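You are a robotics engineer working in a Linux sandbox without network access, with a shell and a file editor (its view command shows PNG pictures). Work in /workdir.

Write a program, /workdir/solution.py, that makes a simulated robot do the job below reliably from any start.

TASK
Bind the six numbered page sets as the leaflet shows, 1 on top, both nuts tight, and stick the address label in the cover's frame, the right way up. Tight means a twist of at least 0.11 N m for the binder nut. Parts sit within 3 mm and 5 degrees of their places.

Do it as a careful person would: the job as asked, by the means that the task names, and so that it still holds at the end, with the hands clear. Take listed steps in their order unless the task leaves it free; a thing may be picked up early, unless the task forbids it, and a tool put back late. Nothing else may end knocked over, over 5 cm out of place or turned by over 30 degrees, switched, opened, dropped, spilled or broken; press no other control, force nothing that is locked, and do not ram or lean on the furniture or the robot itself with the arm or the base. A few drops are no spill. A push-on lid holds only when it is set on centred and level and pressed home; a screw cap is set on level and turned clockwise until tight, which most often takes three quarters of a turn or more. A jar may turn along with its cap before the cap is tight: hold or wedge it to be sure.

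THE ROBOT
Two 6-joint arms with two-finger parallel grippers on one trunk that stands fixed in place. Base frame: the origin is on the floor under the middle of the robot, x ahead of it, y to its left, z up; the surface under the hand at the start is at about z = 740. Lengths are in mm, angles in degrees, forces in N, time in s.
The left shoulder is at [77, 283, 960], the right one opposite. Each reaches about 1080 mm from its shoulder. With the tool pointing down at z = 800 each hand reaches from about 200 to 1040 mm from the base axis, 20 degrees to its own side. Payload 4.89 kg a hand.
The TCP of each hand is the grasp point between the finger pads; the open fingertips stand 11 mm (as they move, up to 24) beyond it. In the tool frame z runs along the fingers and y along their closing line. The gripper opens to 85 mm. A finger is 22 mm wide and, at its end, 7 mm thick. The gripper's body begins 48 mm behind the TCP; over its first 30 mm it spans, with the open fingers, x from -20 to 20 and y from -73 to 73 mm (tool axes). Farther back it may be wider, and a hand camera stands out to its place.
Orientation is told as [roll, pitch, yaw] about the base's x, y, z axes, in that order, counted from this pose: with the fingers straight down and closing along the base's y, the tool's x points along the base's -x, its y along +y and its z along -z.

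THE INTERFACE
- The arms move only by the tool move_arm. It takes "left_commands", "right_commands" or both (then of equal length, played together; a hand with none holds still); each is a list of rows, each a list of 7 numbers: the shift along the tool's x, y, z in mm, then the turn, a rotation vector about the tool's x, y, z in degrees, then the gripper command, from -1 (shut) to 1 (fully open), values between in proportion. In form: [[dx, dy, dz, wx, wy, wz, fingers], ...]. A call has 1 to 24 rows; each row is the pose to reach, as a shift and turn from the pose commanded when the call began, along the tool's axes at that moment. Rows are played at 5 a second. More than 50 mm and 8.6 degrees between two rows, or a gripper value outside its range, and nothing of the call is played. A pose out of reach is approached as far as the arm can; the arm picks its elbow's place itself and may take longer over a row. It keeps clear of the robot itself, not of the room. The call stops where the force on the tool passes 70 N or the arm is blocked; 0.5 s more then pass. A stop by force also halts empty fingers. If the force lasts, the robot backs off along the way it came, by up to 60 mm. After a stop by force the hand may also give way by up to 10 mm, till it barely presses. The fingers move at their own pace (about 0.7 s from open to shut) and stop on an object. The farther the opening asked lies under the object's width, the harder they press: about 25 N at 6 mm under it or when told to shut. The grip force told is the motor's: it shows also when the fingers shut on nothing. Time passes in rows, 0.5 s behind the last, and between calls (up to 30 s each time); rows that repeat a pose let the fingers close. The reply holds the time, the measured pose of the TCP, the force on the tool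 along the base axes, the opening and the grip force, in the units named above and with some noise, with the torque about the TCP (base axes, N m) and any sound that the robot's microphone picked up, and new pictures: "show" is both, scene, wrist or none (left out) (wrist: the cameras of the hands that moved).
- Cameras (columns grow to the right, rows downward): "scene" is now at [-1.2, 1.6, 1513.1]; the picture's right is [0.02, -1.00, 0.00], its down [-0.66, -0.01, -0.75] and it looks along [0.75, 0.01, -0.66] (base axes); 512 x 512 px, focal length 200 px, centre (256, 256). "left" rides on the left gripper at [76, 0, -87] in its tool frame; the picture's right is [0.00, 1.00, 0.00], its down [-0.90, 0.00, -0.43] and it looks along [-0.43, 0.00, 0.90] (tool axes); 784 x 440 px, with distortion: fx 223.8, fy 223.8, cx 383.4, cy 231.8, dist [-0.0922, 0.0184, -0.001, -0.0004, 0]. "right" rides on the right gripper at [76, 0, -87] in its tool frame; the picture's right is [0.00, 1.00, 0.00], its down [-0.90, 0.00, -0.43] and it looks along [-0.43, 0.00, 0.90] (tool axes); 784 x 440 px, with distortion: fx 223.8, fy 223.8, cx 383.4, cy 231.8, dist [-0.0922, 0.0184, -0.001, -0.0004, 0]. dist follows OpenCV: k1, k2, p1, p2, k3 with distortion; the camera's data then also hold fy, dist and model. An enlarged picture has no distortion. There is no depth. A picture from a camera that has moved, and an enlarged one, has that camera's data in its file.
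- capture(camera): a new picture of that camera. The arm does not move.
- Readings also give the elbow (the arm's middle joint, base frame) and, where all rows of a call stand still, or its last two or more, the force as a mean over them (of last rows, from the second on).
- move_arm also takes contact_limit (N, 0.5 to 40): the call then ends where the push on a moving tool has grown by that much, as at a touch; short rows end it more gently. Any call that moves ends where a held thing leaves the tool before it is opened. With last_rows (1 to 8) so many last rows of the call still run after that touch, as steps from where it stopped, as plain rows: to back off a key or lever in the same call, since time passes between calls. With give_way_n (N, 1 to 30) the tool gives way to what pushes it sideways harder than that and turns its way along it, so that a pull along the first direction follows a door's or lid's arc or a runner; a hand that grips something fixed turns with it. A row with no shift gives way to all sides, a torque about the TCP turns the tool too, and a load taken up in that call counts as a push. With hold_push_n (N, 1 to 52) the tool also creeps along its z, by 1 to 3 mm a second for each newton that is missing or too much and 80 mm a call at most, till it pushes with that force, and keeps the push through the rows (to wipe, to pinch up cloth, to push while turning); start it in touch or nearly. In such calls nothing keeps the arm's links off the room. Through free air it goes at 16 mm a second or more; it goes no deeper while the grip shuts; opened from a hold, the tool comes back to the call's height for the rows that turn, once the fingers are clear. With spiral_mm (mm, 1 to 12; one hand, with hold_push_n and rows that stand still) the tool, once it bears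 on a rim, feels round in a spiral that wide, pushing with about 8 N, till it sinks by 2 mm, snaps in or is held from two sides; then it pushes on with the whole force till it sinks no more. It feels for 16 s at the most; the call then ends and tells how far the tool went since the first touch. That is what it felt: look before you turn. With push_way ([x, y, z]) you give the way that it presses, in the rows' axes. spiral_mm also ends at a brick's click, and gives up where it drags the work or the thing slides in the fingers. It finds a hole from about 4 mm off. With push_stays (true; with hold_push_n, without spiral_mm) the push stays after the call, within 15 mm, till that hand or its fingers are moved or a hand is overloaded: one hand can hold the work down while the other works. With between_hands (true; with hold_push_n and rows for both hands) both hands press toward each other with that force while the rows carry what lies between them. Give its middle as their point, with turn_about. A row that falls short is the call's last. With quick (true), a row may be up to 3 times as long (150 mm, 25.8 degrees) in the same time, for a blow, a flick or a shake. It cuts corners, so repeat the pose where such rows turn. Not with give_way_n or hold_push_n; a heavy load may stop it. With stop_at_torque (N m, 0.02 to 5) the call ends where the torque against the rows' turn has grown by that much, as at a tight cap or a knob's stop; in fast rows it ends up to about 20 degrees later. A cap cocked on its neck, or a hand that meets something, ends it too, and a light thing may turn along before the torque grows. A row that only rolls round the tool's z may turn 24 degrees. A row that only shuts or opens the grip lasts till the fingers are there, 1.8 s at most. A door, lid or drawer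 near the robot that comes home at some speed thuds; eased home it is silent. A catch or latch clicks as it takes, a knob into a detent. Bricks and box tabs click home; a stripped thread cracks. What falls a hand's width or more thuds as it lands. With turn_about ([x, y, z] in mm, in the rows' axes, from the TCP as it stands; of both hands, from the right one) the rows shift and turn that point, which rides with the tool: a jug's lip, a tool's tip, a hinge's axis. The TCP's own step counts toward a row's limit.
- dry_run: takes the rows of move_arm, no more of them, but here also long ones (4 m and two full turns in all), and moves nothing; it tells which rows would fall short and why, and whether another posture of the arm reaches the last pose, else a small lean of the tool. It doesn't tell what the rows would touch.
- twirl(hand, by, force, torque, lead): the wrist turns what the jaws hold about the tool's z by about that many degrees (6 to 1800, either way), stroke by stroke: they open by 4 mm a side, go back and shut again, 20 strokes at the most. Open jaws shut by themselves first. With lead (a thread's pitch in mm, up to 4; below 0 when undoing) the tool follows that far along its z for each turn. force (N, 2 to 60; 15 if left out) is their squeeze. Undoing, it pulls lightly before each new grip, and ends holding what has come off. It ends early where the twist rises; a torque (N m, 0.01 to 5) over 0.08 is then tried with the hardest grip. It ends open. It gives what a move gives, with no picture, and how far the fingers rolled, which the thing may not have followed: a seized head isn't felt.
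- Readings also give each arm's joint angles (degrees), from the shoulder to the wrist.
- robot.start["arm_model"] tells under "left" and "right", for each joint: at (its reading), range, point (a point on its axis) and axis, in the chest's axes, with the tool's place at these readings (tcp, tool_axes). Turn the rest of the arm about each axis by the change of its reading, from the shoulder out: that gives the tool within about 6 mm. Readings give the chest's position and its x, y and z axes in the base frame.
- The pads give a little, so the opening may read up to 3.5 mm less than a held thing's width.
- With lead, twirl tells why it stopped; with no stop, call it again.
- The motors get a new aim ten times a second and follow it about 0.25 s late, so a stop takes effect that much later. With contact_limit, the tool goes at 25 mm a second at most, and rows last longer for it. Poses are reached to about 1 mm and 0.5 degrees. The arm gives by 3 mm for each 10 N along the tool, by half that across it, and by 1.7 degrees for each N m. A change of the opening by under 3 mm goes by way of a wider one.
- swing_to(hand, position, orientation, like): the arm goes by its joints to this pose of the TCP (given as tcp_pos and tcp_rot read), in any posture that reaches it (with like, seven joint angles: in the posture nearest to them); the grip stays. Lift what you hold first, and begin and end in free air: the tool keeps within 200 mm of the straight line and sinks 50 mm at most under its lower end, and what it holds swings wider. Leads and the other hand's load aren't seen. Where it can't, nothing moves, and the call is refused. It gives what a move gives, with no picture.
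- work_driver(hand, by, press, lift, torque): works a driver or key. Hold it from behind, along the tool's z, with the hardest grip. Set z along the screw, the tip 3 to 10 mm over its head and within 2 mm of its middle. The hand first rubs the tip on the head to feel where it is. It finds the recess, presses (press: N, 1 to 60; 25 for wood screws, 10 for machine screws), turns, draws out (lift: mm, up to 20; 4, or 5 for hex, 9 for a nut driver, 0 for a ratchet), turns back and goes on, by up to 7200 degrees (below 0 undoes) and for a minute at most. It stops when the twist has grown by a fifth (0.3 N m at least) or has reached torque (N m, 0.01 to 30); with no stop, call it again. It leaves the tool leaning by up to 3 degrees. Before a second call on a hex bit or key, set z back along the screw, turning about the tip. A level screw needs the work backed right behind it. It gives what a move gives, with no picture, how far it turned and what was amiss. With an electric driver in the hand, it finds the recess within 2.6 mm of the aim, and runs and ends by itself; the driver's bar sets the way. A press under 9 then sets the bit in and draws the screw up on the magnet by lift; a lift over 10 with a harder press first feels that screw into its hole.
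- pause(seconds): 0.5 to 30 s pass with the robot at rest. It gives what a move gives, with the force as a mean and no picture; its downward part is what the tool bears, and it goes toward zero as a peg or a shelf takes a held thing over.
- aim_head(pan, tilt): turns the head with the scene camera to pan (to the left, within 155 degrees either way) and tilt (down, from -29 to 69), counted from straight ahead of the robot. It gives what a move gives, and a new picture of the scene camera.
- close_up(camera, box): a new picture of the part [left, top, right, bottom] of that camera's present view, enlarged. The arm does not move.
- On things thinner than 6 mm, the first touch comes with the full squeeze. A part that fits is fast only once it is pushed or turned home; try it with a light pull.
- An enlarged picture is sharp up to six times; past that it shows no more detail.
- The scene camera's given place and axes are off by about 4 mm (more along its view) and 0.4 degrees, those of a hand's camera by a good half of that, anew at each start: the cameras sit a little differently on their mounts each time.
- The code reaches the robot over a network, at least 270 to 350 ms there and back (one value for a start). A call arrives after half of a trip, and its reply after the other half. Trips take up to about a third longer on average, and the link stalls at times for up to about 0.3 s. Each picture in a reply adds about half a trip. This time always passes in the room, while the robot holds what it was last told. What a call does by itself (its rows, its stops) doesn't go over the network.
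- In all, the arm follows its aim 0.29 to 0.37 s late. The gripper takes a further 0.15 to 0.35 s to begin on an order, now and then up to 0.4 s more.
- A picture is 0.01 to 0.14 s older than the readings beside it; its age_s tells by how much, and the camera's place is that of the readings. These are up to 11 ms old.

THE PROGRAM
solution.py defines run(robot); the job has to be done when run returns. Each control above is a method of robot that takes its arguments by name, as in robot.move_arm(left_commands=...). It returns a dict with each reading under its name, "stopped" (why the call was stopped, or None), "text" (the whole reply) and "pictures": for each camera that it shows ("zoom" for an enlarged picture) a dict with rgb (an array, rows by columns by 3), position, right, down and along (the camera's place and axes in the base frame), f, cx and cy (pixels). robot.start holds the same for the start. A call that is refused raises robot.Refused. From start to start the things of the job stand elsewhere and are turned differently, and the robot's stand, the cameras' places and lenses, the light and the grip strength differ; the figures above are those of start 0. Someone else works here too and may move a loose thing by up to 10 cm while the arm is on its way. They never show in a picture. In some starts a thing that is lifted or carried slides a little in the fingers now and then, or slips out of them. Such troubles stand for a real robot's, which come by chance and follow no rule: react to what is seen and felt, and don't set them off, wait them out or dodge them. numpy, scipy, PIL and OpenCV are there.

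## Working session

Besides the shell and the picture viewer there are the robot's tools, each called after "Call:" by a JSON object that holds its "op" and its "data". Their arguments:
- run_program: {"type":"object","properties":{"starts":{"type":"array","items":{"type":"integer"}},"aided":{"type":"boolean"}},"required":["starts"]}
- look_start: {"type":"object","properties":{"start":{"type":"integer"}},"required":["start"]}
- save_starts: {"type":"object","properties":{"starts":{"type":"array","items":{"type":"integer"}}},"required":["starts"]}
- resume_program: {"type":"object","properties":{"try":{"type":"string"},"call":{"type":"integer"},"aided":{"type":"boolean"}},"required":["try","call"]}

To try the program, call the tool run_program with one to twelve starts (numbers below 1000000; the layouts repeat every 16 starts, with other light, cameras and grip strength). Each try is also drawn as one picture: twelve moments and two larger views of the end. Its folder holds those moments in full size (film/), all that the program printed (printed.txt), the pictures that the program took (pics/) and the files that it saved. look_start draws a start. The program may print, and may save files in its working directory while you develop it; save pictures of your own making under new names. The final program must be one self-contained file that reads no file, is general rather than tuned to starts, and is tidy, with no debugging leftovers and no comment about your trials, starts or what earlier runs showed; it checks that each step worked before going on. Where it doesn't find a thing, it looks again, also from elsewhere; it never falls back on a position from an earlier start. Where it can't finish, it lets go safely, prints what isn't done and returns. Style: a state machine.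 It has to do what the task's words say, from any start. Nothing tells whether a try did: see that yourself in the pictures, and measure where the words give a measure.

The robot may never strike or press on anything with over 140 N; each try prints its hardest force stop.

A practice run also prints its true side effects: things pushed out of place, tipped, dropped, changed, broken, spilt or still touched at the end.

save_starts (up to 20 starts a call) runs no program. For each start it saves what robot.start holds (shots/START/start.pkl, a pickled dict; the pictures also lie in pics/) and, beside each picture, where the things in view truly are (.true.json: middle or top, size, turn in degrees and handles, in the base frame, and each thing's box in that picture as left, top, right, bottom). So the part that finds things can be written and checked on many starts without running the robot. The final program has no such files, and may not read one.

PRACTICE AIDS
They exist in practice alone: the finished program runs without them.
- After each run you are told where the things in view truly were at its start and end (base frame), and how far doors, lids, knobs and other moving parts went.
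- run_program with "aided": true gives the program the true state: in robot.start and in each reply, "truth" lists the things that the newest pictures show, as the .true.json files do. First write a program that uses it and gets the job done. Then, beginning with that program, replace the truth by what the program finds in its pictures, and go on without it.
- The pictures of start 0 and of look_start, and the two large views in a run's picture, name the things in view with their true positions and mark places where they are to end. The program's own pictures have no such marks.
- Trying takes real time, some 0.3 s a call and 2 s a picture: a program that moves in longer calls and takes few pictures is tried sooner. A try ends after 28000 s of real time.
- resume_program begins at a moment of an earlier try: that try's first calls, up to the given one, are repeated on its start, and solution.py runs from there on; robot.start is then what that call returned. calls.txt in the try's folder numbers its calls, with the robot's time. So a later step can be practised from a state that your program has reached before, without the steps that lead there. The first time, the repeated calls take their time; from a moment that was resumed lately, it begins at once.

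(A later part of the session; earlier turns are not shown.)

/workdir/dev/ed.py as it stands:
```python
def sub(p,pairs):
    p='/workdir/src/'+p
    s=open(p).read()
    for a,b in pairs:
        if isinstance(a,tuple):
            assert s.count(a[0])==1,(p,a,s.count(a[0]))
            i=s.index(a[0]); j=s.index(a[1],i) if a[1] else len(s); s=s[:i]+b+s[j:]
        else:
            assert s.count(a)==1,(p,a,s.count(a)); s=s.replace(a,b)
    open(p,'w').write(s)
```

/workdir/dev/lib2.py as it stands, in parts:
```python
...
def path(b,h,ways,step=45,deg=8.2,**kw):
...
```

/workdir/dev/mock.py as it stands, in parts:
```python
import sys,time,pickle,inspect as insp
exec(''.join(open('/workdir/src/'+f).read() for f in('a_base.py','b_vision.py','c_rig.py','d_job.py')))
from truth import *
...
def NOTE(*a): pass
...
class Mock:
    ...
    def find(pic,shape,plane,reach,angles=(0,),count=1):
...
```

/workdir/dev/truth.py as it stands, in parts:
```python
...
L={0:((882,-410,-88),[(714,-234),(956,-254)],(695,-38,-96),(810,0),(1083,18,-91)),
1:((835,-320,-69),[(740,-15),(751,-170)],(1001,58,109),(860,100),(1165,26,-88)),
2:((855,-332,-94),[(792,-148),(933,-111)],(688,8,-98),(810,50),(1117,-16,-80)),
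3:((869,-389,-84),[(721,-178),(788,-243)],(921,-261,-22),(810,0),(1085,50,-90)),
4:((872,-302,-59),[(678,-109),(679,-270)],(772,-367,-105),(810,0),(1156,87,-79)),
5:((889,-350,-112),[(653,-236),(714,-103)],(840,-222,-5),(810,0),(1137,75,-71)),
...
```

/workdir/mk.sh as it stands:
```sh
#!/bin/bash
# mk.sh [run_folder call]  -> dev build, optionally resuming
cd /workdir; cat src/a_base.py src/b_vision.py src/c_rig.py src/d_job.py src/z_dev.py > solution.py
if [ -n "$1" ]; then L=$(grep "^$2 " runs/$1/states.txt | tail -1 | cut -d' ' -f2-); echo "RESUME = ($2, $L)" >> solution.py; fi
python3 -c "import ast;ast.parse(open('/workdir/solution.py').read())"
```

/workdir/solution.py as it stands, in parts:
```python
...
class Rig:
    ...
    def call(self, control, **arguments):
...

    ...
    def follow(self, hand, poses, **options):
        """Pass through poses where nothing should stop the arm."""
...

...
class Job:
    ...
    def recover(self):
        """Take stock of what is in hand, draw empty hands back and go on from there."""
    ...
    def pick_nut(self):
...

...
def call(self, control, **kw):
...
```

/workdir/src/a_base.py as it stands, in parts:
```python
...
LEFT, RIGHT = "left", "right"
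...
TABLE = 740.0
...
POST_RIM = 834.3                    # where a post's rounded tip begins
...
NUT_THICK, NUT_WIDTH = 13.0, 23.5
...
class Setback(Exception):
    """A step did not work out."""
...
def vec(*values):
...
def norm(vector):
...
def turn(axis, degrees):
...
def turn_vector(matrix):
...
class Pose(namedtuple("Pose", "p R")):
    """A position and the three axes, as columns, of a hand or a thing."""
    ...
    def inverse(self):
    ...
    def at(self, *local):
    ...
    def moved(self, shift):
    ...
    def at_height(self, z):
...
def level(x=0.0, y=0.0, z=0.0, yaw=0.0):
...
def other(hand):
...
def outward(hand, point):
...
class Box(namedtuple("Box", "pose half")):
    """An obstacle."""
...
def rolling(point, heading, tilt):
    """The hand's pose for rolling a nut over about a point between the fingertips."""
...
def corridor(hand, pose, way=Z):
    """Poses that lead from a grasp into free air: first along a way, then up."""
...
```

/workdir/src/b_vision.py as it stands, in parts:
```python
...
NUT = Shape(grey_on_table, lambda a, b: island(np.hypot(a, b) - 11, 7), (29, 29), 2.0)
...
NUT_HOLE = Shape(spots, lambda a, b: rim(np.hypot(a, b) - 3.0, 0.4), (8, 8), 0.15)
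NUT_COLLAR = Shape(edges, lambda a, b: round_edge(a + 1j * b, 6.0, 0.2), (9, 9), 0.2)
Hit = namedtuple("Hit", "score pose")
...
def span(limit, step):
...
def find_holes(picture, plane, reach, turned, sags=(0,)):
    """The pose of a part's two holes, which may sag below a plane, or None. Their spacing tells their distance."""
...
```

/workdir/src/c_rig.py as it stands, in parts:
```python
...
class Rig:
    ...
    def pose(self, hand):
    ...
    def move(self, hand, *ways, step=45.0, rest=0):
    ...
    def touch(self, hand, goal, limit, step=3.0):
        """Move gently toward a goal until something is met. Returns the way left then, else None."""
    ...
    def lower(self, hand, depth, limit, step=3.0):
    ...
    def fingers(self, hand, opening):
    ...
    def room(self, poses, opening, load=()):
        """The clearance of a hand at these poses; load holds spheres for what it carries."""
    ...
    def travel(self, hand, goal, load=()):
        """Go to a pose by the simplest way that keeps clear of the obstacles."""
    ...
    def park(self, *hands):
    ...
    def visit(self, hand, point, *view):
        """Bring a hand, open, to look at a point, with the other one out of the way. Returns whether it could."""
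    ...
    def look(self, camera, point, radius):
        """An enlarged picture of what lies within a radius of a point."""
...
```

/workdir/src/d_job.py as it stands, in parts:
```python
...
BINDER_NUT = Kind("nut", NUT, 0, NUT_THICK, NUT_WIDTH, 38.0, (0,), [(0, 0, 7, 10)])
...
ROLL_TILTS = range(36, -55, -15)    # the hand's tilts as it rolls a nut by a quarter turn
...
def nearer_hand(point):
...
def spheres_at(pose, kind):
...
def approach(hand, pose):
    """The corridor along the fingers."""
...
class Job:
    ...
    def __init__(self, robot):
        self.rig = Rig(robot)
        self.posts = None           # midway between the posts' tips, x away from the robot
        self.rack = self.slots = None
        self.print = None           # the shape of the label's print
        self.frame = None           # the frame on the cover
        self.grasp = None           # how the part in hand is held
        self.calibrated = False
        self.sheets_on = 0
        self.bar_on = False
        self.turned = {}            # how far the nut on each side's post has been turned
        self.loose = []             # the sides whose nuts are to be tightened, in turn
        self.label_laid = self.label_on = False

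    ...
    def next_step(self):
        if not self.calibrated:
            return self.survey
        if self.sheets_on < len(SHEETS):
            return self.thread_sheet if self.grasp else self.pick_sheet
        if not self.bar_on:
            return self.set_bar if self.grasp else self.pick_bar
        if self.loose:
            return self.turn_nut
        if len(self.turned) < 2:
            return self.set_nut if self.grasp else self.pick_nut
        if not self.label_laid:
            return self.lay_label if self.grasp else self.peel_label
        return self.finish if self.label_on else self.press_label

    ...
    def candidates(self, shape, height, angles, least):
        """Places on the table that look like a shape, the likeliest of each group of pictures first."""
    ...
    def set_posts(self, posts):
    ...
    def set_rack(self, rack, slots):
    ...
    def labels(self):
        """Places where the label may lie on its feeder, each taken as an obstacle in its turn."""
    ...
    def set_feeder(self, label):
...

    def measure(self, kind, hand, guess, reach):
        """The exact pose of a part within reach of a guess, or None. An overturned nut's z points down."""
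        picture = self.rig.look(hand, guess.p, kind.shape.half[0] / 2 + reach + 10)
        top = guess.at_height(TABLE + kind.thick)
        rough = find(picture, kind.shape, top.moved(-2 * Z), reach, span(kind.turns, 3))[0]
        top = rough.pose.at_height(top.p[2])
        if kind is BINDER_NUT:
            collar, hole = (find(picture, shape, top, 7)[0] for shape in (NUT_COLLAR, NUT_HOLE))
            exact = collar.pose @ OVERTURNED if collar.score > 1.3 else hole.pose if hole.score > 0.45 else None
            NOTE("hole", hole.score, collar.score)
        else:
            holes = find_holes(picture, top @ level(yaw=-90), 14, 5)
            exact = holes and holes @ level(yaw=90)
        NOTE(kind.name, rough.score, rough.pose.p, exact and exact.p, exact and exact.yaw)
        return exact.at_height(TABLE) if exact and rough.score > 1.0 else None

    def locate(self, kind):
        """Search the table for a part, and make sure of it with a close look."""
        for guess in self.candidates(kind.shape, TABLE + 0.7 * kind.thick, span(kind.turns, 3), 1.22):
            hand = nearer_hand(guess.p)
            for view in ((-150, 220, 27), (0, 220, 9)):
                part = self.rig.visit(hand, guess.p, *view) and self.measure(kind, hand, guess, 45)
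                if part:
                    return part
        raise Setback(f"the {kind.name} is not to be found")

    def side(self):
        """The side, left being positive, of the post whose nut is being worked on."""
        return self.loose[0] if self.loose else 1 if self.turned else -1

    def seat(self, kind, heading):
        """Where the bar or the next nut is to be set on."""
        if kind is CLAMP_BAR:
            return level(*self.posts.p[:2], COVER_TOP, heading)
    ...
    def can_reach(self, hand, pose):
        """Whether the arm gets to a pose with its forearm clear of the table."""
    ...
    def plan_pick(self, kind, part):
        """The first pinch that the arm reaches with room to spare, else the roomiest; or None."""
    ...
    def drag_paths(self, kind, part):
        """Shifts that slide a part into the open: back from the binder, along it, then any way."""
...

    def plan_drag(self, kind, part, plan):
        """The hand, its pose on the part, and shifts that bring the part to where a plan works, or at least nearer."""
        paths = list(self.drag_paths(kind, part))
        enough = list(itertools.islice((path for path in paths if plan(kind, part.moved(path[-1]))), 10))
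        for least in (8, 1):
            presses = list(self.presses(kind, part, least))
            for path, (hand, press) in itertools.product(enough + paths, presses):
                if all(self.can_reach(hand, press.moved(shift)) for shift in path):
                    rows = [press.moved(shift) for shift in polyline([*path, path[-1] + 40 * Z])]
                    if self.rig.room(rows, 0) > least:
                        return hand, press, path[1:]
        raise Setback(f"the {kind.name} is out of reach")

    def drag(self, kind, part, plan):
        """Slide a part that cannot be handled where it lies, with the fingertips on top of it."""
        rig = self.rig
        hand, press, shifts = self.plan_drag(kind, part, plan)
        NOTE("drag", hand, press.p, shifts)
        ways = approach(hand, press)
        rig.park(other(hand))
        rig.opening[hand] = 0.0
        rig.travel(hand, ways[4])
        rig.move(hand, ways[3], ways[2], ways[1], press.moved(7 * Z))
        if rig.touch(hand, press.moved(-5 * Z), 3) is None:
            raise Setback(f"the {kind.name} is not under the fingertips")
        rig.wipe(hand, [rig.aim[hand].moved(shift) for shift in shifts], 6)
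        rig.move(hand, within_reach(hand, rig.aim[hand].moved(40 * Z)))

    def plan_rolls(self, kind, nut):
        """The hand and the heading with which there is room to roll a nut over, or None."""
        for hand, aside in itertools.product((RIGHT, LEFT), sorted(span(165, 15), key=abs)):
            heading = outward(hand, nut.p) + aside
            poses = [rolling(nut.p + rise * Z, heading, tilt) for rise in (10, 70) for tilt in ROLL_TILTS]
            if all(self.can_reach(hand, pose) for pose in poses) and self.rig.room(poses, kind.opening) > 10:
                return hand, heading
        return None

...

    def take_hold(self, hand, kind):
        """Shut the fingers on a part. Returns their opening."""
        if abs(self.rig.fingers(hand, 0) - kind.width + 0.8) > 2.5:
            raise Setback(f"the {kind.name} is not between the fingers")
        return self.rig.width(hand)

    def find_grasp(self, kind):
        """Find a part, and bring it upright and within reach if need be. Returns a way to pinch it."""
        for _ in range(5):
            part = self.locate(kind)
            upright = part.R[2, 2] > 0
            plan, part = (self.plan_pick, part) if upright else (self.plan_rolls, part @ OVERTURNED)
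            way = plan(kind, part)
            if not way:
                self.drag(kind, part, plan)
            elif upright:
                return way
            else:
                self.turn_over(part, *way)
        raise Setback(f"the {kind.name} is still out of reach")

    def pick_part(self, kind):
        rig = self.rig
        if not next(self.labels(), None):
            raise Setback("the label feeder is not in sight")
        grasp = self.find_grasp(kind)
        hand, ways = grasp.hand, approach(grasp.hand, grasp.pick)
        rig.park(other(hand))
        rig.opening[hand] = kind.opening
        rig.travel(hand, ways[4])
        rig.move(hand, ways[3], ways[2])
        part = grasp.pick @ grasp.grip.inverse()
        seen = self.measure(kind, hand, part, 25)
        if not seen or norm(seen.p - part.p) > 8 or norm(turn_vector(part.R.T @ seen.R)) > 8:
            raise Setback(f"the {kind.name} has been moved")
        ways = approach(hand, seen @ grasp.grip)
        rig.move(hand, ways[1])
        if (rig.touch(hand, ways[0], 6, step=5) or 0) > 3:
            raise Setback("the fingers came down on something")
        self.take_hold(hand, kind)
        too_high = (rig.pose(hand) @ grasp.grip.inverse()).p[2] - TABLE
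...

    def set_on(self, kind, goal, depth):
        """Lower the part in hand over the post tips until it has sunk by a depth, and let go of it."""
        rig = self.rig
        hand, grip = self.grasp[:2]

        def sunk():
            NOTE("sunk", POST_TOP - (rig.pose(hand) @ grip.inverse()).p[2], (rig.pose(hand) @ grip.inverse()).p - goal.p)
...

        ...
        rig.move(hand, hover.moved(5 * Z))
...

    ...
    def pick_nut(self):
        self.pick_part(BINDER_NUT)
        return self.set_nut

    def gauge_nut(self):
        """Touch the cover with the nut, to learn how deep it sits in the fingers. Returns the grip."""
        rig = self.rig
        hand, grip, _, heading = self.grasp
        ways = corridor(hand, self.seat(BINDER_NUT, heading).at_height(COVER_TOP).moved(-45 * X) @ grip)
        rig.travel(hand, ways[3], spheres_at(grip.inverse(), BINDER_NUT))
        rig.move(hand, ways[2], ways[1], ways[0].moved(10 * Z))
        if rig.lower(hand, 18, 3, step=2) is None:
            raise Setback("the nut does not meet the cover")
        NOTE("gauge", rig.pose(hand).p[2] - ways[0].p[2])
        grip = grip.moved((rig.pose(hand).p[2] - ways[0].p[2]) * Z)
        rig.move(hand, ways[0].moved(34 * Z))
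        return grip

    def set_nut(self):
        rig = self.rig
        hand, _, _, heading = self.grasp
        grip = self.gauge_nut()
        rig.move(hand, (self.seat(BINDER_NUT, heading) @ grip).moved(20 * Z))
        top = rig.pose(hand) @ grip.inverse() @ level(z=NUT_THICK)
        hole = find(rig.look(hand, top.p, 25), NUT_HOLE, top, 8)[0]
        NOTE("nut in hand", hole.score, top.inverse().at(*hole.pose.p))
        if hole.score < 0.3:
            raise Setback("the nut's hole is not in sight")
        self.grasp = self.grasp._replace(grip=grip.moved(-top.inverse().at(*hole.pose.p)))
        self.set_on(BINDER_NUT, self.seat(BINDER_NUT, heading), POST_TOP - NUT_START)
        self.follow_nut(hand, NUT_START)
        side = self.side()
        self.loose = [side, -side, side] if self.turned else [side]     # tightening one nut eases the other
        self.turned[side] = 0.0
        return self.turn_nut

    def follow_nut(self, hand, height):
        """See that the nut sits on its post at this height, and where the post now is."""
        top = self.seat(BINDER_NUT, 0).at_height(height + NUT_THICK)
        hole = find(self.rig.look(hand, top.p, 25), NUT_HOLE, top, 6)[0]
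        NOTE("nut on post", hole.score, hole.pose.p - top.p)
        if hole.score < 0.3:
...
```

View /workdir/start0/pics/000_scene.png

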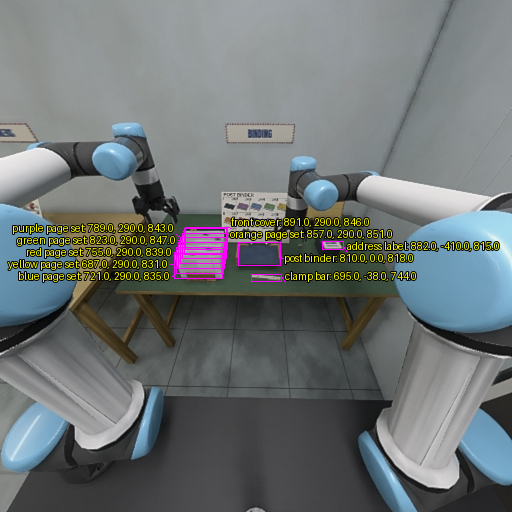

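```bash
cd /workdir/dev; cat > e1.py <<'E'
from ed import sub
sub('d_job.py',[
(('    def plan_drag(self, kind, part, plan):','        for least in (8, 1):'),
'''    def plan_drag(self, kind, part):
        """The hand, its pose on the part, and shifts that bring the part within reach or at least nearer."""
        paths = list(self.drag_paths(kind, part))
        enough = [path for path in paths[:30] if self.plan_pick(kind, part.moved(path[-1]))]
'''),
('''    def drag(self, kind, part, plan):
        """Slide a part that cannot be handled where''','''    def drag(self, kind, part):
        """Slide a part that cannot be pinched where'''),
('self.plan_drag(kind, part, plan)','self.plan_drag(kind, part)'),
(('    def plan_rolls(self, kind, nut):','    def take_hold('),''),
(('    def find_grasp(self, kind):','    def set_on('),
'''    def find_grasp(self, kind):
        """Find a part, and bring it within reach if need be. Returns a way to pinch it."""
        for _ in range(4):
            part, upright = self.locate(kind)
            grasp = self.plan_pick(kind, part)
            if grasp:
                return grasp
            self.drag(kind, part)
        raise Setback(f"the {kind.name} is still out of reach")

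    def pick_part(self, kind):
        rig = self.rig
        if not next(self.labels(), None):
            raise Setback("the label feeder is not in sight")
        grasp = self.find_grasp(kind)
        hand, ways = grasp.hand, approach(grasp.hand, grasp.pick)
        rig.park(other(hand))
        rig.opening[hand] = kind.opening
        rig.travel(hand, ways[4])
        rig.move(hand, ways[3], ways[2])
        part = grasp.pick @ grasp.grip.inverse()
        seen = self.measure(kind, hand, part, 25)
        if not seen or norm(seen.p - part.p) > 8 or norm(turn_vector(part.R.T @ seen.R)) > 8:
            raise Setback(f"the {kind.name} has been moved")
        ways = approach(hand, seen @ grasp.grip)
        rig.move(hand, ways[1])
        if (rig.touch(hand, ways[0], 6, step=5) or 0) > 3:
            raise Setback("the fingers came down on something")
        self.take_hold(hand, kind)
        too_high = (rig.pose(hand) @ grasp.grip.inverse()).p[2] - TABLE
        self.grasp = grasp._replace(grip=grasp.grip.moved(too_high * Z), pick=ways[0])
        rig.move(hand, *ways[1:], step=30)

'''),
])
E
python3 e1.py; grep -n "OVERTURNED\|upright" ../src/d_job.py; grep -n '# hole' ../runs/044_start1{12,21}/log.txt
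```

```text
8:OVERTURNED = Pose(np.zeros(3), turn(X, 180))
327:            exact = collar.pose @ OVERTURNED if collar.score > 1.3 else hole.pose if hole.score > 0.45 else None
452:            part, upright = self.locate(kind)
../runs/044_start112/log.txt:69:   # hole 0.894 0.548
../runs/044_start112/log.txt:104:   # hole 0.674 2.163
../runs/044_start112/log.txt:129:   # hole 0.684 2.055
../runs/044_start112/log.txt:164:   # hole 0.91 0.513
../runs/044_start121/log.txt:69:   # hole 0.913 0.611
../runs/044_start121/log.txt:94:   # hole 0.915 0.502
../runs/044_start121/log.txt:132:   # hole 0.684 2.195
../runs/044_start121/log.txt:163:   # hole 0.053 0.838
../runs/044_start121/log.txt:168:   # hole 0.109 1.075
../runs/044_start121/log.txt:174:   # hole 0.021 0.442
../runs/044_start121/log.txt:179:   # hole 0.172 1.007
../runs/044_start121/log.txt:189:   # hole 0.082 0.832
../runs/044_start121/log.txt:194:   # hole 0.12 1.079
../runs/044_start121/log.txt:205:   # hole 0.077 0.84
../runs/044_start121/log.txt:210:   # hole 0.161 1.077
```

```bash
cd /workdir/dev; cat > e2.py <<'E'
from ed import sub
sub('d_job.py',[
('OVERTURNED = Pose(np.zeros(3), turn(X, 180))\n',''),
('''        self.calibrated = False
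''','''        self.overturned = False     # whether the part last found is a nut that lies on its head
        self.calibrated = False
'''),
('''            return self.set_nut if self.grasp else self.pick_nut
''','''            return self.pick_nut if not self.grasp else self.right_nut if self.overturned else self.set_nut
'''),
(('    def measure(self, kind, hand, guess, reach):','    def side(self):'),
'''    def measure(self, kind, hand, guess, reach):
        """The exact pose of a part within reach of a guess, or None."""
        picture = self.rig.look(hand, guess.p, kind.shape.half[0] / 2 + reach + 10)
        top = guess.at_height(TABLE + kind.thick)
        rough = find(picture, kind.shape, top.moved(-2 * Z), reach, span(kind.turns, 3))[0]
        top = rough.pose.at_height(top.p[2])
        if kind is BINDER_NUT:
            hole = find(picture, NUT_HOLE, top, 7)[0]
            exact = hole.pose if hole.score > 0.45 else None
            NOTE("hole", hole.score)
        else:
            holes = find_holes(picture, top @ level(yaw=-90), 14, 5)
            exact = holes and holes @ level(yaw=90)
        NOTE(kind.name, rough.score, rough.pose.p, exact and exact.p, exact and exact.yaw)
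        return exact.at_height(TABLE) if exact and rough.score > 1.0 else None

    def shows_collar(self, hand, nut):
        top = nut.moved(NUT_THICK * Z)
        NOTE("collar", find(self.rig.look(hand, top.p, 60), NUT_COLLAR, top, 3)[0].score)
        return find(self.rig.look(hand, top.p, 60), NUT_COLLAR, top, 3)[0].score > 1.3

    def locate(self, kind):
        """Search the table for a part, and make sure of it with a close look."""
        for guess in self.candidates(kind.shape, TABLE + 0.7 * kind.thick, span(kind.turns, 3), 1.22):
            hand = nearer_hand(guess.p)
            for view in ((-150, 220, 27), (0, 220, 9)):
                part = self.rig.visit(hand, guess.p, *view) and self.measure(kind, hand, guess, 45)
                if part:
                    self.overturned = kind is BINDER_NUT and self.shows_collar(hand, part)
                    return part
        raise Setback(f"the {kind.name} is not to be found")

'''),
('part, upright = self.locate(kind)','part = self.locate(kind)'),
('''        self.pick_part(BINDER_NUT)
        return self.set_nut
''','''        self.pick_part(BINDER_NUT)
        return self.next_step()

    def plan_rolls(self):
        """A free place for the nut in hand, and the hand and the heading with which it can be rolled over there."""
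        rig = self.rig
        carrier, grip = self.grasp[:2]

        def feasible(hand, poses):
            return all(self.can_reach(hand, pose) for pose in poses) and rig.room(poses, BINDER_NUT.opening) > 12

        for aside, ahead in itertools.product(sorted(span(400, 80), key=abs), (-130, -170, -210)):
            point = self.posts.at_height(TABLE).at(ahead, aside, 0)
            place = level(*point, outward(carrier, point))
            if not feasible(carrier, corridor(carrier, place @ grip)):
                continue
            for hand, heading in itertools.product((RIGHT, LEFT), range(0, 360, 15)):
                if feasible(hand, [rolling(point + up * Z, heading, tilt) for up in (10, 70) for tilt in ROLL_TILTS]):
                    if find(rig.look("scene", point, 200), NUT, place.moved(9 * Z), 50)[0].score < 1.22:
                        return place, hand, heading
                    break
        raise Setback("there is no room to turn the nut over")

    def right_nut(self):
        """Put an overturned nut down in the open, and roll it onto its rim and then onto its collar."""
        rig = self.rig
        carrier, grip = self.grasp[:2]
        rig.park(carrier)
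        place, hand, heading = self.plan_rolls()
        NOTE("rolls", place.p, hand, heading)
        ways = corridor(carrier, place @ grip)
        rig.travel(carrier, ways[3], spheres_at(grip.inverse(), BINDER_NUT))
        rig.move(carrier, ways[2], ways[1])
        self.put_down(carrier)
        rig.move(carrier, *ways[1:4])
        rig.park(other(hand))
        rig.opening[hand] = BINDER_NUT.opening
        rig.travel(hand, rolling(place.p + 70 * Z, heading, ROLL_TILTS[0]))
        for offset in (vec(0, 0, 10), vec(-6.5, 0, 14.5)):
            point = place.p + turn(Z, heading) @ offset
            rig.move(hand, rolling(point + 14 * Z, heading, ROLL_TILTS[0]))
            rig.touch(hand, rolling(point, heading, ROLL_TILTS[0]), 5)
            self.take_hold(hand, BINDER_NUT)
            rig.move(hand, *[rolling(point + 30 * Z, heading, tilt) for tilt in ROLL_TILTS])
            self.put_down(hand)
            rig.move(hand, *[rolling(point + 60 * Z, heading, tilt) for tilt in ROLL_TILTS[::-1]])
        return self.pick_nut

    def put_down(self, hand):
        """Lower the nut in a hand until it meets the table, and let go."""
        self.rig.lower(hand, 40, 3)
        self.rig.fingers(hand, BINDER_NUT.opening)
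        self.grasp = None
'''),
])
E
python3 e2.py
cat > t48.py <<'E'
from off import *
import mock,time
Job=mock.Job
for n in range(16):
    lab,nuts,bar,B,lf=L[n]; m=mock.Mock(n); j=m.job=Job(m); rig=j.rig; ML=mock.level
    j.sheets_on=7; j.bar_on=True; j.set_posts(ML(B[0]+62,B[1],POST_RIM)); j.set_rack(ML(B[0]-120,B[1]+290,800),[0]); j.set_feeder(ML(lab[0],lab[1],816,lab[2]+90))
    rig.obstacles['leaflet']=mock.Box(ML(lf[0],lf[1],740,lf[2]+90)@ML(-96)@mock.Pose(vec(60,0,128),turn(Y,20)),vec(15,215,145))
    out=[]; K=mock.BINDER_NUT
    for k,p in enumerate(nuts):
        t=time.time(); j.grasp=j.plan_pick(K,ML(*p,740)); rig.look=lambda *a:None
        mock.find=lambda pic,sh,pl,r:[Hit(2 if np.abs(pl.p[:2]-nuts[1-k]).max()<55 else 0,pl)]
        try: pl,h,hd=j.plan_rolls(); ok=(j.grasp.hand,pl.p[:2].round(),h,hd)
        except mock.Setback: ok='none'
        out.append((p,ok,round(time.time()-t)))
    print(n,out,flush=True)
E
timeout 500 python3 t48.py
```

```text
0 [((714, -234), ('right', array([ 662., -160.]), 'right', 120), 1), ((956, -254), ('right', array([ 662., -160.]), 'right', 120), 1)]
1 [((740, -15), ('right', array([712., -60.]), 'right', 120), 1), ((751, -170), ('left', array([ 752., -140.]), 'right', 165), 1)]
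2 [((792, -148), ('right', array([ 662., -110.]), 'right', 120), 1), ((933, -111), ('right', array([ 662., -110.]), 'right', 120), 1)]
3 [((721, -178), ('right', array([ 662., -160.]), 'right', 120), 1), ((788, -243), ('right', array([ 662., -160.]), 'right', 120), 1)]
4 [((678, -109), ('right', array([ 662., -160.]), 'right', 120), 1), ((679, -270), ('right', array([ 702., -240.]), 'right', 30), 1)]
5 [((653, -236), ('right', array([ 662., -160.]), 'right', 120), 1), ((714, -103), ('right', array([ 662., -160.]), 'right', 120), 2)]
6 [((826, -108), ('right', array([ 662., -110.]), 'right', 120), 1), ((849, -242), ('right', array([ 662., -110.]), 'right', 120), 1)]
7 [((726, -78), ('right', array([ 662., -110.]), 'right', 150), 1), ((778, -123), ('right', array([ 662., -110.]), 'right', 150), 1)]
8 [((722, -109), ('right', array([ 662., -110.]), 'right', 120), 1), ((889, -136), ('right', array([ 662., -110.]), 'right', 120), 1)]
9 [((752, -391), ('right', array([ 662., -160.]), 'right', 120), 0), ((816, -231), ('right', array([ 662., -160.]), 'right', 120), 0)]
10 [((765, -377), ('right', array([ 662., -360.]), 'right', 120), 0), ((843, -450), ('right', array([ 662., -360.]), 'right', 120), 0)]
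11 [((722, -148), ('right', array([ 712., -210.]), 'right', 150), 1), ((788, -271), ('right', array([ 712., -210.]), 'right', 150), 1)]
12 [((715, -287), ('right', array([ 662., -110.]), 'right', 120), 1), ((832, -223), ('right', array([ 662., -110.]), 'right', 120), 1)]
13 [((846, -174), ('right', array([ 662., -160.]), 'right', 120), 1), ((850, -261), ('right', array([ 662., -160.]), 'right', 120), 0)]
14 [((702, -345), ('right', array([ 712., -260.]), 'right', 120), 1), ((807, -263), ('right', array([ 712., -260.]), 'right', 120), 1)]
15 [((771, -440), ('right', array([ 662., -260.]), 'right', 120), 1), ((771, -378), ('right', array([ 662., -260.]), 'right', 120), 1)]
```

```bash
cd /workdir; grep -l 'T binder nut .* \(1[0-9][0-9]\|[2-9][0-9]\) \[7' runs/0[0-3]*/log.txt runs/04[0-3]*/log.txt; for f in $(grep -l 'T binder nut .* \(1[0-9][0-9]\|[2-9][0-9]\) \[7' runs/0[0-3]*/log.txt runs/04[0-3]*/log.txt); do grep -m1 -B12 'T binder nut .* \(1[0-9][0-9]\|[2-9][0-9]\) \[7' $f | cut -c1-230; done; grep -c "held thing left" runs/04[0-3]*/log.txt | grep -v ':0'
```

```text
runs/038_start12/log.txt
runs/040_start12/log.txt
runs/040_start60/log.txt
== peel_label after call 457
458 969.8 l 16 [889.3, 156.3, 979.3] [0.0, -6.5, -132.3] F [-0.1, -0.7, 0.8] T [-0.01, -0.03, 0.01] w 37.9 
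      T red page set (802.0, 52.0, 816.0) -90.0 0 [815.0, 817.0]
      T orange page set (803.0, 50.0, 814.0) -90.0 0 [812.0, 815.0]
      T yellow page set (803.0, 50.0, 811.0) -90.0 0 [810.0, 812.0]
      T green page set (802.0, 50.0, 809.0) -90.0 0 [808.0, 810.0]
      T blue page set (803.0, 50.0, 807.0) -90.0 0 [805.0, 808.0]
      T purple page set (803.0, 51.0, 804.0) -90.0 0 [803.0, 805.0]
      T front cover (811.0, 52.0, 818.0) -90.0 0 [817.0, 819.0]
      T address label (876.0, -253.0, 815.0) -89.0 0 [815.0, 816.0]
      T clamp bar (873.0, 51.0, 824.0) 90.0 0 [819.0, 828.0]
      T binder nut (776.0, -224.0, 746.0) 157.0 180 [740.0, 753.0]
48 104.8 r 2 [715.2, -287.5, 766.1] [-0.1, -0.2, 11.4] F [-0.5, 0.5, -0.9] T [-0.04, 0.0, 0.0] w 38.4 0.0 
      T binder nut (716.0, -288.0, 746.0) 141.0 0 [740.0, 753.0]
49 106.2 r 2 [714.4, -287.3, 821.4] [-0.2, -0.3, 11.4] F [0.4, 0.2, 0.4] T [0.03, 0.01, 0.0] w 38.4 0.1 
   # truth [716.0, -288.0, 746.0] 141.0 0
51 108.8 r 5 [704.6, -290.1, 824.8] [-0.3, -36.0, 11.4] F [-0.4, 0.1, -0.9] T [-0.01, 0.02, 0.01] w 38.4 0.0 
52 110.3 r 2 [704.8, -290.2, 776.6] [-0.2, -36.0, 11.4] F [0.2, 0.1, 0.8] T [-0.02, -0.03, 0.0] w 38.4 0.0 
53 112.4 r 5 [705.2, -290.1, 764.7] [-0.2, -36.0, 11.4] F [-0.1, -0.4, 0.0] T [0.0, 0.01, -0.02] w 38.4 0.0 
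54 114.2 r 2 [705.0, -290.0, 765.9] [-0.1, -36.1, 11.9] F [-0.9, 0.9, 2.6] T [0.02, -0.05, 0.03] w 23.8 42.1 
      T binder nut (716.0, -288.0, 747.0) 141.0 1 [740.0, 753.0]
55 115.5 r 1 [705.0, -290.2, 804.1] [-0.2, -36.0, 11.9] F [0.2, -0.8, 0.0] T [0.01, 0.03, 0.02] w 23.8 42.0 
      T binder nut (716.0, -288.0, 785.0) 141.0 1 [778.0, 792.0]
56 119.0 r 12 [730.2, -285.2, 801.5] [0.1, 51.9, 11.5] F [-0.3, -0.4, 0.4] T [-0.01, 0.0, 0.03] w 23.8 42.2 
      T binder nut (712.0, -289.0, 789.0) 102.0 88 [772.0, 806.0]
48 103.8 r 2 [715.7, -286.0, 765.9] [-0.2, 0.1, 11.5] F [0.2, 0.2, 0.0] T [0.01, 0.01, -0.01] w 38.2 0.0 
      T binder nut (717.0, -286.0, 746.0) 125.0 0 [740.0, 753.0]
49 105.2 r 2 [716.1, -288.0, 820.2] [-0.2, 0.1, 11.5] F [-0.5, 0.3, 0.0] T [0.02, 0.01, 0.01] w 38.2 0.0 
   # truth [717.0, -286.0, 746.0] 125.0 0
51 107.7 r 5 [705.6, -288.9, 824.8] [-0.1, -35.8, 11.4] F [-0.9, 0.3, -0.8] T [-0.02, 0.03, 0.0] w 38.2 0.0 
52 109.0 r 2 [706.0, -287.3, 775.8] [-0.1, -35.7, 11.4] F [-0.5, 0.1, 0.9] T [0.01, 0.0, 0.04] w 38.2 0.0 
53 110.8 r 4 [706.1, -288.4, 765.4] [0.0, -35.8, 11.4] F [-0.8, -0.3, 0.3] T [0.02, 0.03, 0.0] w 38.2 0.0 
54 113.0 r 2 [705.7, -287.9, 765.9] [-0.1, -36.3, 11.4] F [-0.6, 0.5, 3.0] T [0.07, -0.04, 0.04] w 22.2 41.9 
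      T binder nut (717.0, -286.0, 747.0) 124.0 0 [740.0, 753.0]
55 114.2 r 1 [706.7, -287.2, 804.0] [-0.2, -36.2, 11.4] F [-1.3, 0.4, -0.3] T [0.01, 0.01, 0.02] w 22.2 41.4 
      T binder nut (717.0, -285.0, 785.0) 124.0 0 [778.0, 791.0]
56 117.6 r 12 [730.6, -282.6, 801.7] [0.3, 52.1, 11.9] F [-0.7, -0.3, -0.2] T [0.02, -0.01, 0.01] w 22.2 42.1 
      T binder nut (712.0, -286.0, 790.0) 102.0 88 [775.0, 806.0]
runs/041_start65/log.txt:2
```

```bash
cd /workdir; cat > dev/exp_drop.py <<'E'

def pick_sheet(self):
    rig = self.rig; K = BINDER_NUT
    if hasattr(self, 'did'): return None
    self.did = True; self.sheets_on = 7; self.bar_on = True
    next(self.labels()); self.labels = lambda: iter([level()])
    rng = np.random.default_rng(int(abs(self.posts.p[1]) * 1000))
    while rig.now['time'] < 560:
        try:
            self.pick_nut()
            if self.overturned:
                NOTE('RIGHTING'); self.right_nut(); continue
            hand = self.grasp.hand
            rig.opening[hand] = 34.0
            a = rig.aim[hand]; d = vec(*rng.uniform(-20, 20, 2), 8)
            rig.follow(hand, [a.moved(d * k) for k in (0.5, 1, 1.5)])
            self.grasp = None
            rig.call('pause', seconds=1.0)
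            NOTE('DROPPED'); rig.look(hand, a.at_height(745).p, 150); NOTE('LANDED')
        except Setback as e:
            NOTE('SETBACK', str(e)); self.recover()
            if self.grasp: return self.finish
    return None
Job.pick_sheet = pick_sheet
E
./mk.sh; cat dev/exp_drop.py >> solution.py
```

```text
(no output)
```

Call:
{"op": "run_program", "data": {"starts": [130,131,132,133,134,136,139,140], "aided": true}}

```text
start 130: the program ran to its end; ended at 627 s after 327 calls; force stops 0; side effects: pb nut1 on the floor; picture: runs/045_start130/film.png
truly, at the start (base frame, mm): red page set middle [755.0, 340.0, 839.0], turned -90.0 degrees; orange page set middle [857.0, 340.0, 851.0], turned -90.0 degrees; yellow page set middle [687.0, 340.0, 831.0], turned -90.0 degrees; green page set middle [823.0, 340.0, 847.0], turned -90.0 degrees; blue page set middle [721.0, 340.0, 835.0], turned -90.0 degrees; purple page set middle [789.0, 340.0, 843.0], turned -90.0 degrees; front cover middle [891.0, 340.0, 846.0], turned -90.0 degrees; address label middle [855.0, -332.0, 815.0], turned -94.0 degrees; clamp bar middle [688.0, 8.0, 744.0], turned -98.0 degrees; binder nut middle [933.0, -111.0, 746.0], turned -97.0 degrees; binder nut middle [792.0, -148.0, 746.0], turned 69.0 degrees; post binder middle [810.0, 50.0, 818.0], turned -90.0 degrees
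truly, at the end (base frame, mm): red page set middle [755.0, 340.0, 839.0], turned -90.0 degrees; orange page set middle [857.0, 340.0, 851.0], turned -90.0 degrees; yellow page set middle [687.0, 340.0, 831.0], turned -90.0 degrees; green page set middle [823.0, 340.0, 847.0], turned -90.0 degrees; blue page set middle [721.0, 340.0, 835.0], turned -90.0 degrees; purple page set middle [789.0, 340.0, 843.0], turned -90.0 degrees; front cover middle [891.0, 340.0, 846.0], turned -90.0 degrees; address label middle [855.0, -332.0, 815.0], turned -94.0 degrees; clamp bar middle [688.0, 8.0, 744.0], turned -98.0 degrees; binder nut middle [918.0, 29.0, 749.0], turned -100.0 degrees; binder nut middle [1255.0, -555.0, 6.0], turned -107.0 degrees; post binder middle [810.0, 50.0, 818.0], turned -90.0 degrees; leaflet middle [1117.0, -16.0, 873.0], turned -80.0 degrees
Not done: nut, nut, label

start 131: the program ran to its end; ended at 568 s after 332 calls; force stops 0; side effects: none; picture: runs/045_start131/film.png
truly, at the start (base frame, mm): red page set middle [755.0, 290.0, 839.0], turned -90.0 degrees; orange page set middle [857.0, 290.0, 851.0], turned -90.0 degrees; yellow page set middle [687.0, 290.0, 831.0], turned -90.0 degrees; green page set middle [823.0, 290.0, 847.0], turned -90.0 degrees; blue page set middle [721.0, 290.0, 835.0], turned -90.0 degrees; purple page set middle [789.0, 290.0, 843.0], turned -90.0 degrees; front cover middle [891.0, 290.0, 846.0], turned -90.0 degrees; address label middle [869.0, -389.0, 815.0], turned -84.0 degrees; clamp bar middle [921.0, -261.0, 744.0], turned -22.0 degrees; binder nut middle [721.0, -178.0, 746.0], turned 172.0 degrees; binder nut middle [788.0, -243.0, 746.0], turned 129.0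 degrees; post binder middle [810.0, 0.0, 818.0], turned -90.0 degrees
truly, at the end (base frame, mm): red page set middle [755.0, 290.0, 839.0], turned -90.0 degrees; orange page set middle [857.0, 290.0, 851.0], turned -90.0 degrees; yellow page set middle [687.0, 290.0, 831.0], turned -90.0 degrees; green page set middle [823.0, 290.0, 847.0], turned -90.0 degrees; blue page set middle [721.0, 290.0, 835.0], turned -90.0 degrees; purple page set middle [789.0, 290.0, 843.0], turned -90.0 degrees; front cover middle [891.0, 290.0, 846.0], turned -90.0 degrees; address label middle [869.0, -389.0, 815.0], turned -84.0 degrees; clamp bar middle [921.0, -261.0, 744.0], turned -22.0 degrees; binder nut middle [629.0, -97.0, 751.0], turned -115.0 degrees; binder nut middle [761.0, -124.0, 746.0], turned -139.0 degrees; post binder middle [810.0, 0.0, 818.0], turned -90.0 degrees; label feeder middle [918.0, -384.0, 777.0], turned -84.0 degrees
Not done: nut, nut, label

start 132: the program ran to its end; ended at 582 s after 365 calls; force stops 0; side effects: none; picture: runs/045_start132/film.png
truly, at the start (base frame, mm): red page set middle [755.0, 290.0, 839.0], turned -90.0 degrees; orange page set middle [857.0, 290.0, 851.0], turned -90.0 degrees; yellow page set middle [687.0, 290.0, 831.0], turned -90.0 degrees; green page set middle [823.0, 290.0, 847.0], turned -90.0 degrees; blue page set middle [721.0, 290.0, 835.0], turned -90.0 degrees; purple page set middle [789.0, 290.0, 843.0], turned -90.0 degrees; front cover middle [891.0, 290.0, 846.0], turned -90.0 degrees; address label middle [872.0, -302.0, 815.0], turned -59.0 degrees; clamp bar middle [772.0, -367.0, 744.0], turned -105.0 degrees; binder nut middle [679.0, -270.0, 746.0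], turned 58.0 degrees; binder nut middle [678.0, -109.0, 746.0], turned 84.0 degrees; post binder middle [810.0, 0.0, 818.0], turned -90.0 degrees; label feeder middle [914.0, -277.0, 777.0], turned -59.0 degrees
truly, at the end (base frame, mm): red page set middle [755.0, 290.0, 839.0], turned -90.0 degrees; orange page set middle [857.0, 290.0, 851.0], turned -90.0 degrees; yellow page set middle [687.0, 290.0, 831.0], turned -90.0 degrees; green page set middle [823.0, 290.0, 847.0], turned -90.0 degrees; blue page set middle [721.0, 290.0, 835.0], turned -90.0 degrees; purple page set middle [789.0, 290.0, 843.0], turned -90.0 degrees; front cover middle [891.0, 290.0, 846.0], turned -90.0 degrees; address label middle [872.0, -302.0, 815.0], turned -59.0 degrees; clamp bar middle [772.0, -367.0, 744.0], turned -105.0 degrees; binder nut middle [654.0, -180.0, 751.0], turned -167.0 degrees; binder nut middle [693.0, -146.0, 746.0], turned -42.0 degrees; post binder middle [810.0, 0.0, 818.0], turned -90.0 degrees; label feeder middle [914.0, -277.0, 777.0], turned -59.0 degrees
Not done: nut, nut, label

start 133: the program ran to its end; ended at 578 s after 359 calls; force stops 0; side effects: none; picture: runs/045_start133/film.png
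truly, at the start (base frame, mm): red page set middle [755.0, 290.0, 839.0], turned -90.0 degrees; orange page set middle [857.0, 290.0, 851.0], turned -90.0 degrees; yellow page set middle [687.0, 290.0, 831.0], turned -90.0 degrees; green page set middle [823.0, 290.0, 847.0], turned -90.0 degrees; blue page set middle [721.0, 290.0, 835.0], turned -90.0 degrees; purple page set middle [789.0, 290.0, 843.0], turned -90.0 degrees; front cover middle [891.0, 290.0, 846.0], turned -90.0 degrees; address label middle [889.0, -350.0, 815.0], turned -112.0 degrees; clamp bar middle [840.0, -222.0, 744.0], turned -5.0 degrees; binder nut middle [714.0, -103.0, 746.0], turned -109.0 degrees; binder nut middle [653.0, -236.0, 746.0], turned 125.0 degrees; post binder middle [810.0, 0.0, 818.0], turned -90.0 degrees
truly, at the end (base frame, mm): red page set middle [755.0, 290.0, 839.0], turned -90.0 degrees; orange page set middle [857.0, 290.0, 851.0], turned -90.0 degrees; yellow page set middle [687.0, 290.0, 831.0], turned -90.0 degrees; green page set middle [823.0, 290.0, 847.0], turned -90.0 degrees; blue page set middle [721.0, 290.0, 835.0], turned -90.0 degrees; purple page set middle [789.0, 290.0, 843.0], turned -90.0 degrees; front cover middle [891.0, 290.0, 846.0], turned -90.0 degrees; address label middle [889.0, -350.0, 815.0], turned -112.0 degrees; clamp bar middle [840.0, -222.0, 744.0], turned -5.0 degrees; binder nut middle [684.0, -2.0, 746.0], turned 71.0 degrees; binder nut middle [659.0, -181.0, 746.0], turned -172.0 degrees; post binder middle [810.0, 0.0, 818.0], turned -90.0 degrees
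Not done: nut, nut, label

start 134: the program ran to its end; ended at 577 s after 371 calls; force stops 0; side effects: none; picture: runs/045_start134/film.png
truly, at the start (base frame, mm): red page set middle [755.0, 340.0, 839.0], turned -90.0 degrees; orange page set middle [857.0, 340.0, 851.0], turned -90.0 degrees; yellow page set middle [687.0, 340.0, 831.0], turned -90.0 degrees; green page set middle [823.0, 340.0, 847.0], turned -90.0 degrees; blue page set middle [721.0, 340.0, 835.0], turned -90.0 degrees; purple page set middle [789.0, 340.0, 843.0], turned -90.0 degrees; front cover middle [891.0, 340.0, 846.0], turned -90.0 degrees; address label middle [810.0, -345.0, 815.0], turned -94.0 degrees; clamp bar middle [864.0, -173.0, 744.0], turned 7.0 degrees; binder nut middle [826.0, -107.0, 746.0], turned -107.0 degrees; binder nut middle [849.0, -241.0, 746.0], turned -44.0 degrees
truly, at the end (base frame, mm): red page set middle [755.0, 340.0, 839.0], turned -90.0 degrees; orange page set middle [857.0, 340.0, 851.0], turned -90.0 degrees; yellow page set middle [687.0, 340.0, 831.0], turned -90.0 degrees; green page set middle [823.0, 340.0, 847.0], turned -90.0 degrees; blue page set middle [721.0, 340.0, 835.0], turned -90.0 degrees; purple page set middle [789.0, 340.0, 843.0], turned -90.0 degrees; front cover middle [891.0, 340.0, 846.0], turned -90.0 degrees; address label middle [810.0, -345.0, 815.0], turned -94.0 degrees; clamp bar middle [864.0, -170.0, 744.0], turned 6.0 degrees; binder nut middle [612.0, -155.0, 746.0], turned -68.0 degrees; binder nut middle [916.0, -167.0, 755.0], turned -18.0 degrees; post binder middle [810.0, 50.0, 818.0], turned -90.0 degrees; label feeder middle [859.0, -349.0, 777.0], turned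 -94.0 degrees
Not done: nut, nut, label

start 136: the program ran to its end; ended at 566 s after 347 calls; force stops 0; side effects: none; picture: runs/045_start136/film.png
truly, at the start (base frame, mm): red page set middle [755.0, 340.0, 839.0], turned -90.0 degrees; orange page set middle [857.0, 340.0, 851.0], turned -90.0 degrees; yellow page set middle [687.0, 340.0, 831.0], turned -90.0 degrees; green page set middle [823.0, 340.0, 847.0], turned -90.0 degrees; blue page set middle [721.0, 340.0, 835.0], turned -90.0 degrees; purple page set middle [789.0, 340.0, 843.0], turned -90.0 degrees; front cover middle [891.0, 340.0, 846.0], turned -90.0 degrees; address label middle [851.0, -256.0, 815.0], turned -104.0 degrees; clamp bar middle [682.0, -250.0, 744.0], turned -51.0 degrees; binder nut middle [889.0, -137.0, 746.0], turned -102.0 degrees; binder nut middle [722.0, -109.0, 746.0], turned 57.0 degrees; post binder middle [810.0, 50.0, 818.0], turned -90.0 degrees
truly, at the end (base frame, mm): red page set middle [755.0, 340.0, 839.0], turned -90.0 degrees; orange page set middle [857.0, 340.0, 851.0], turned -90.0 degrees; yellow page set middle [687.0, 340.0, 831.0], turned -90.0 degrees; green page set middle [823.0, 340.0, 847.0], turned -90.0 degrees; blue page set middle [721.0, 340.0, 835.0], turned -90.0 degrees; purple page set middle [789.0, 340.0, 843.0], turned -90.0 degrees; front cover middle [891.0, 340.0, 846.0], turned -90.0 degrees; address label middle [851.0, -256.0, 815.0], turned -104.0 degrees; clamp bar middle [682.0, -250.0, 744.0], turned -51.0 degrees; binder nut middle [699.0, -157.0, 746.0], turned -54.0 degrees; binder nut middle [649.0, -84.0, 746.0], turned -63.0 degrees; post binder middle [810.0, 50.0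, 818.0], turned -90.0 degrees; label feeder middle [899.0, -268.0, 777.0], turned -104.0 degrees
Not done: nut, nut, label

start 139: the program ran to its end; ended at 574 s after 337 calls; force stops 0; side effects: none; picture: runs/045_start139/film.png
truly, at the start (base frame, mm): red page set middle [805.0, 240.0, 839.0], turned -90.0 degrees; orange page set middle [907.0, 240.0, 851.0], turned -90.0 degrees; yellow page set middle [737.0, 240.0, 831.0], turned -90.0 degrees; green page set middle [873.0, 240.0, 847.0], turned -90.0 degrees; blue page set middle [771.0, 240.0, 835.0], turned -90.0 degrees; purple page set middle [839.0, 240.0, 843.0], turned -90.0 degrees; front cover middle [941.0, 240.0, 846.0], turned -90.0 degrees; address label middle [751.0, -423.0, 815.0], turned -68.0 degrees; clamp bar middle [940.0, -258.0, 744.0], turned -20.0 degrees; binder nut middle [722.0, -148.0, 746.0], turned -34.0 degrees; binder nut middle [788.0, -271.0, 746.0], turned 89.0 degrees; post binder middle [860.0, -50.0, 818.0], turned -90.0 degrees
truly, at the end (base frame, mm): red page set middle [805.0, 240.0, 839.0], turned -90.0 degrees; orange page set middle [907.0, 240.0, 851.0], turned -90.0 degrees; yellow page set middle [737.0, 240.0, 831.0], turned -90.0 degrees; green page set middle [873.0, 240.0, 847.0], turned -90.0 degrees; blue page set middle [771.0, 240.0, 835.0], turned -90.0 degrees; purple page set middle [839.0, 240.0, 843.0], turned -90.0 degrees; front cover middle [941.0, 240.0, 846.0], turned -90.0 degrees; address label middle [751.0, -423.0, 815.0], turned -68.0 degrees; clamp bar middle [941.0, -257.0, 744.0], turned -22.0 degrees; binder nut middle [659.0, -154.0, 746.0], turned -124.0 degrees; binder nut middle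 [894.0, -272.0, 751.0], turned 74.0 degrees; post binder middle [860.0, -50.0, 818.0], turned -90.0 degrees; label feeder middle [797.0, -404.0, 777.0], turned -68.0 degrees
Not done: nut, nut, label

start 140: the program ran to its end; ended at 579 s after 359 calls; force stops 0; side effects: none; picture: runs/045_start140/film.png
truly, at the start (base frame, mm): red page set middle [755.0, 340.0, 839.0], turned -90.0 degrees; orange page set middle [857.0, 340.0, 851.0], turned -90.0 degrees; yellow page set middle [687.0, 340.0, 831.0], turned -90.0 degrees; green page set middle [823.0, 340.0, 847.0], turned -90.0 degrees; blue page set middle [721.0, 340.0, 835.0], turned -90.0 degrees; purple page set middle [789.0, 340.0, 843.0], turned -90.0 degrees; front cover middle [891.0, 340.0, 846.0], turned -90.0 degrees; address label middle [876.0, -252.0, 815.0], turned -89.0 degrees; clamp bar middle [752.0, -114.0, 744.0], turned 1.0 degrees; binder nut middle [832.0, -223.0, 746.0], turned 29.0 degrees; binder nut middle [716.0, -287.0, 746.0], turned 124.0 degrees; post binder middle [810.0, 50.0, 818.0], turned -90.0 degrees
truly, at the end (base frame, mm): red page set middle [755.0, 340.0, 839.0], turned -90.0 degrees; orange page set middle [857.0, 340.0, 851.0], turned -90.0 degrees; yellow page set middle [687.0, 340.0, 831.0], turned -90.0 degrees; green page set middle [823.0, 340.0, 847.0], turned -90.0 degrees; blue page set middle [721.0, 340.0, 835.0], turned -90.0 degrees; purple page set middle [789.0, 340.0, 843.0], turned -90.0 degrees; front cover middle [891.0, 340.0, 846.0], turned -90.0 degrees; address label middle [876.0, -252.0, 815.0], turned -89.0 degrees; clamp bar middle [752.0, -114.0, 744.0], turned 1.0 degrees; binder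 nut middle [831.0, -306.0, 746.0], turned -14.0 degrees; binder nut middle [626.0, -293.0, 746.0], turned 62.0 degrees; label feeder middle [925.0, -251.0, 777.0], turned -89.0 degrees; post binder middle [810.0, 50.0, 818.0], turned -90.0 degrees
Not done: nut, nut, label
```

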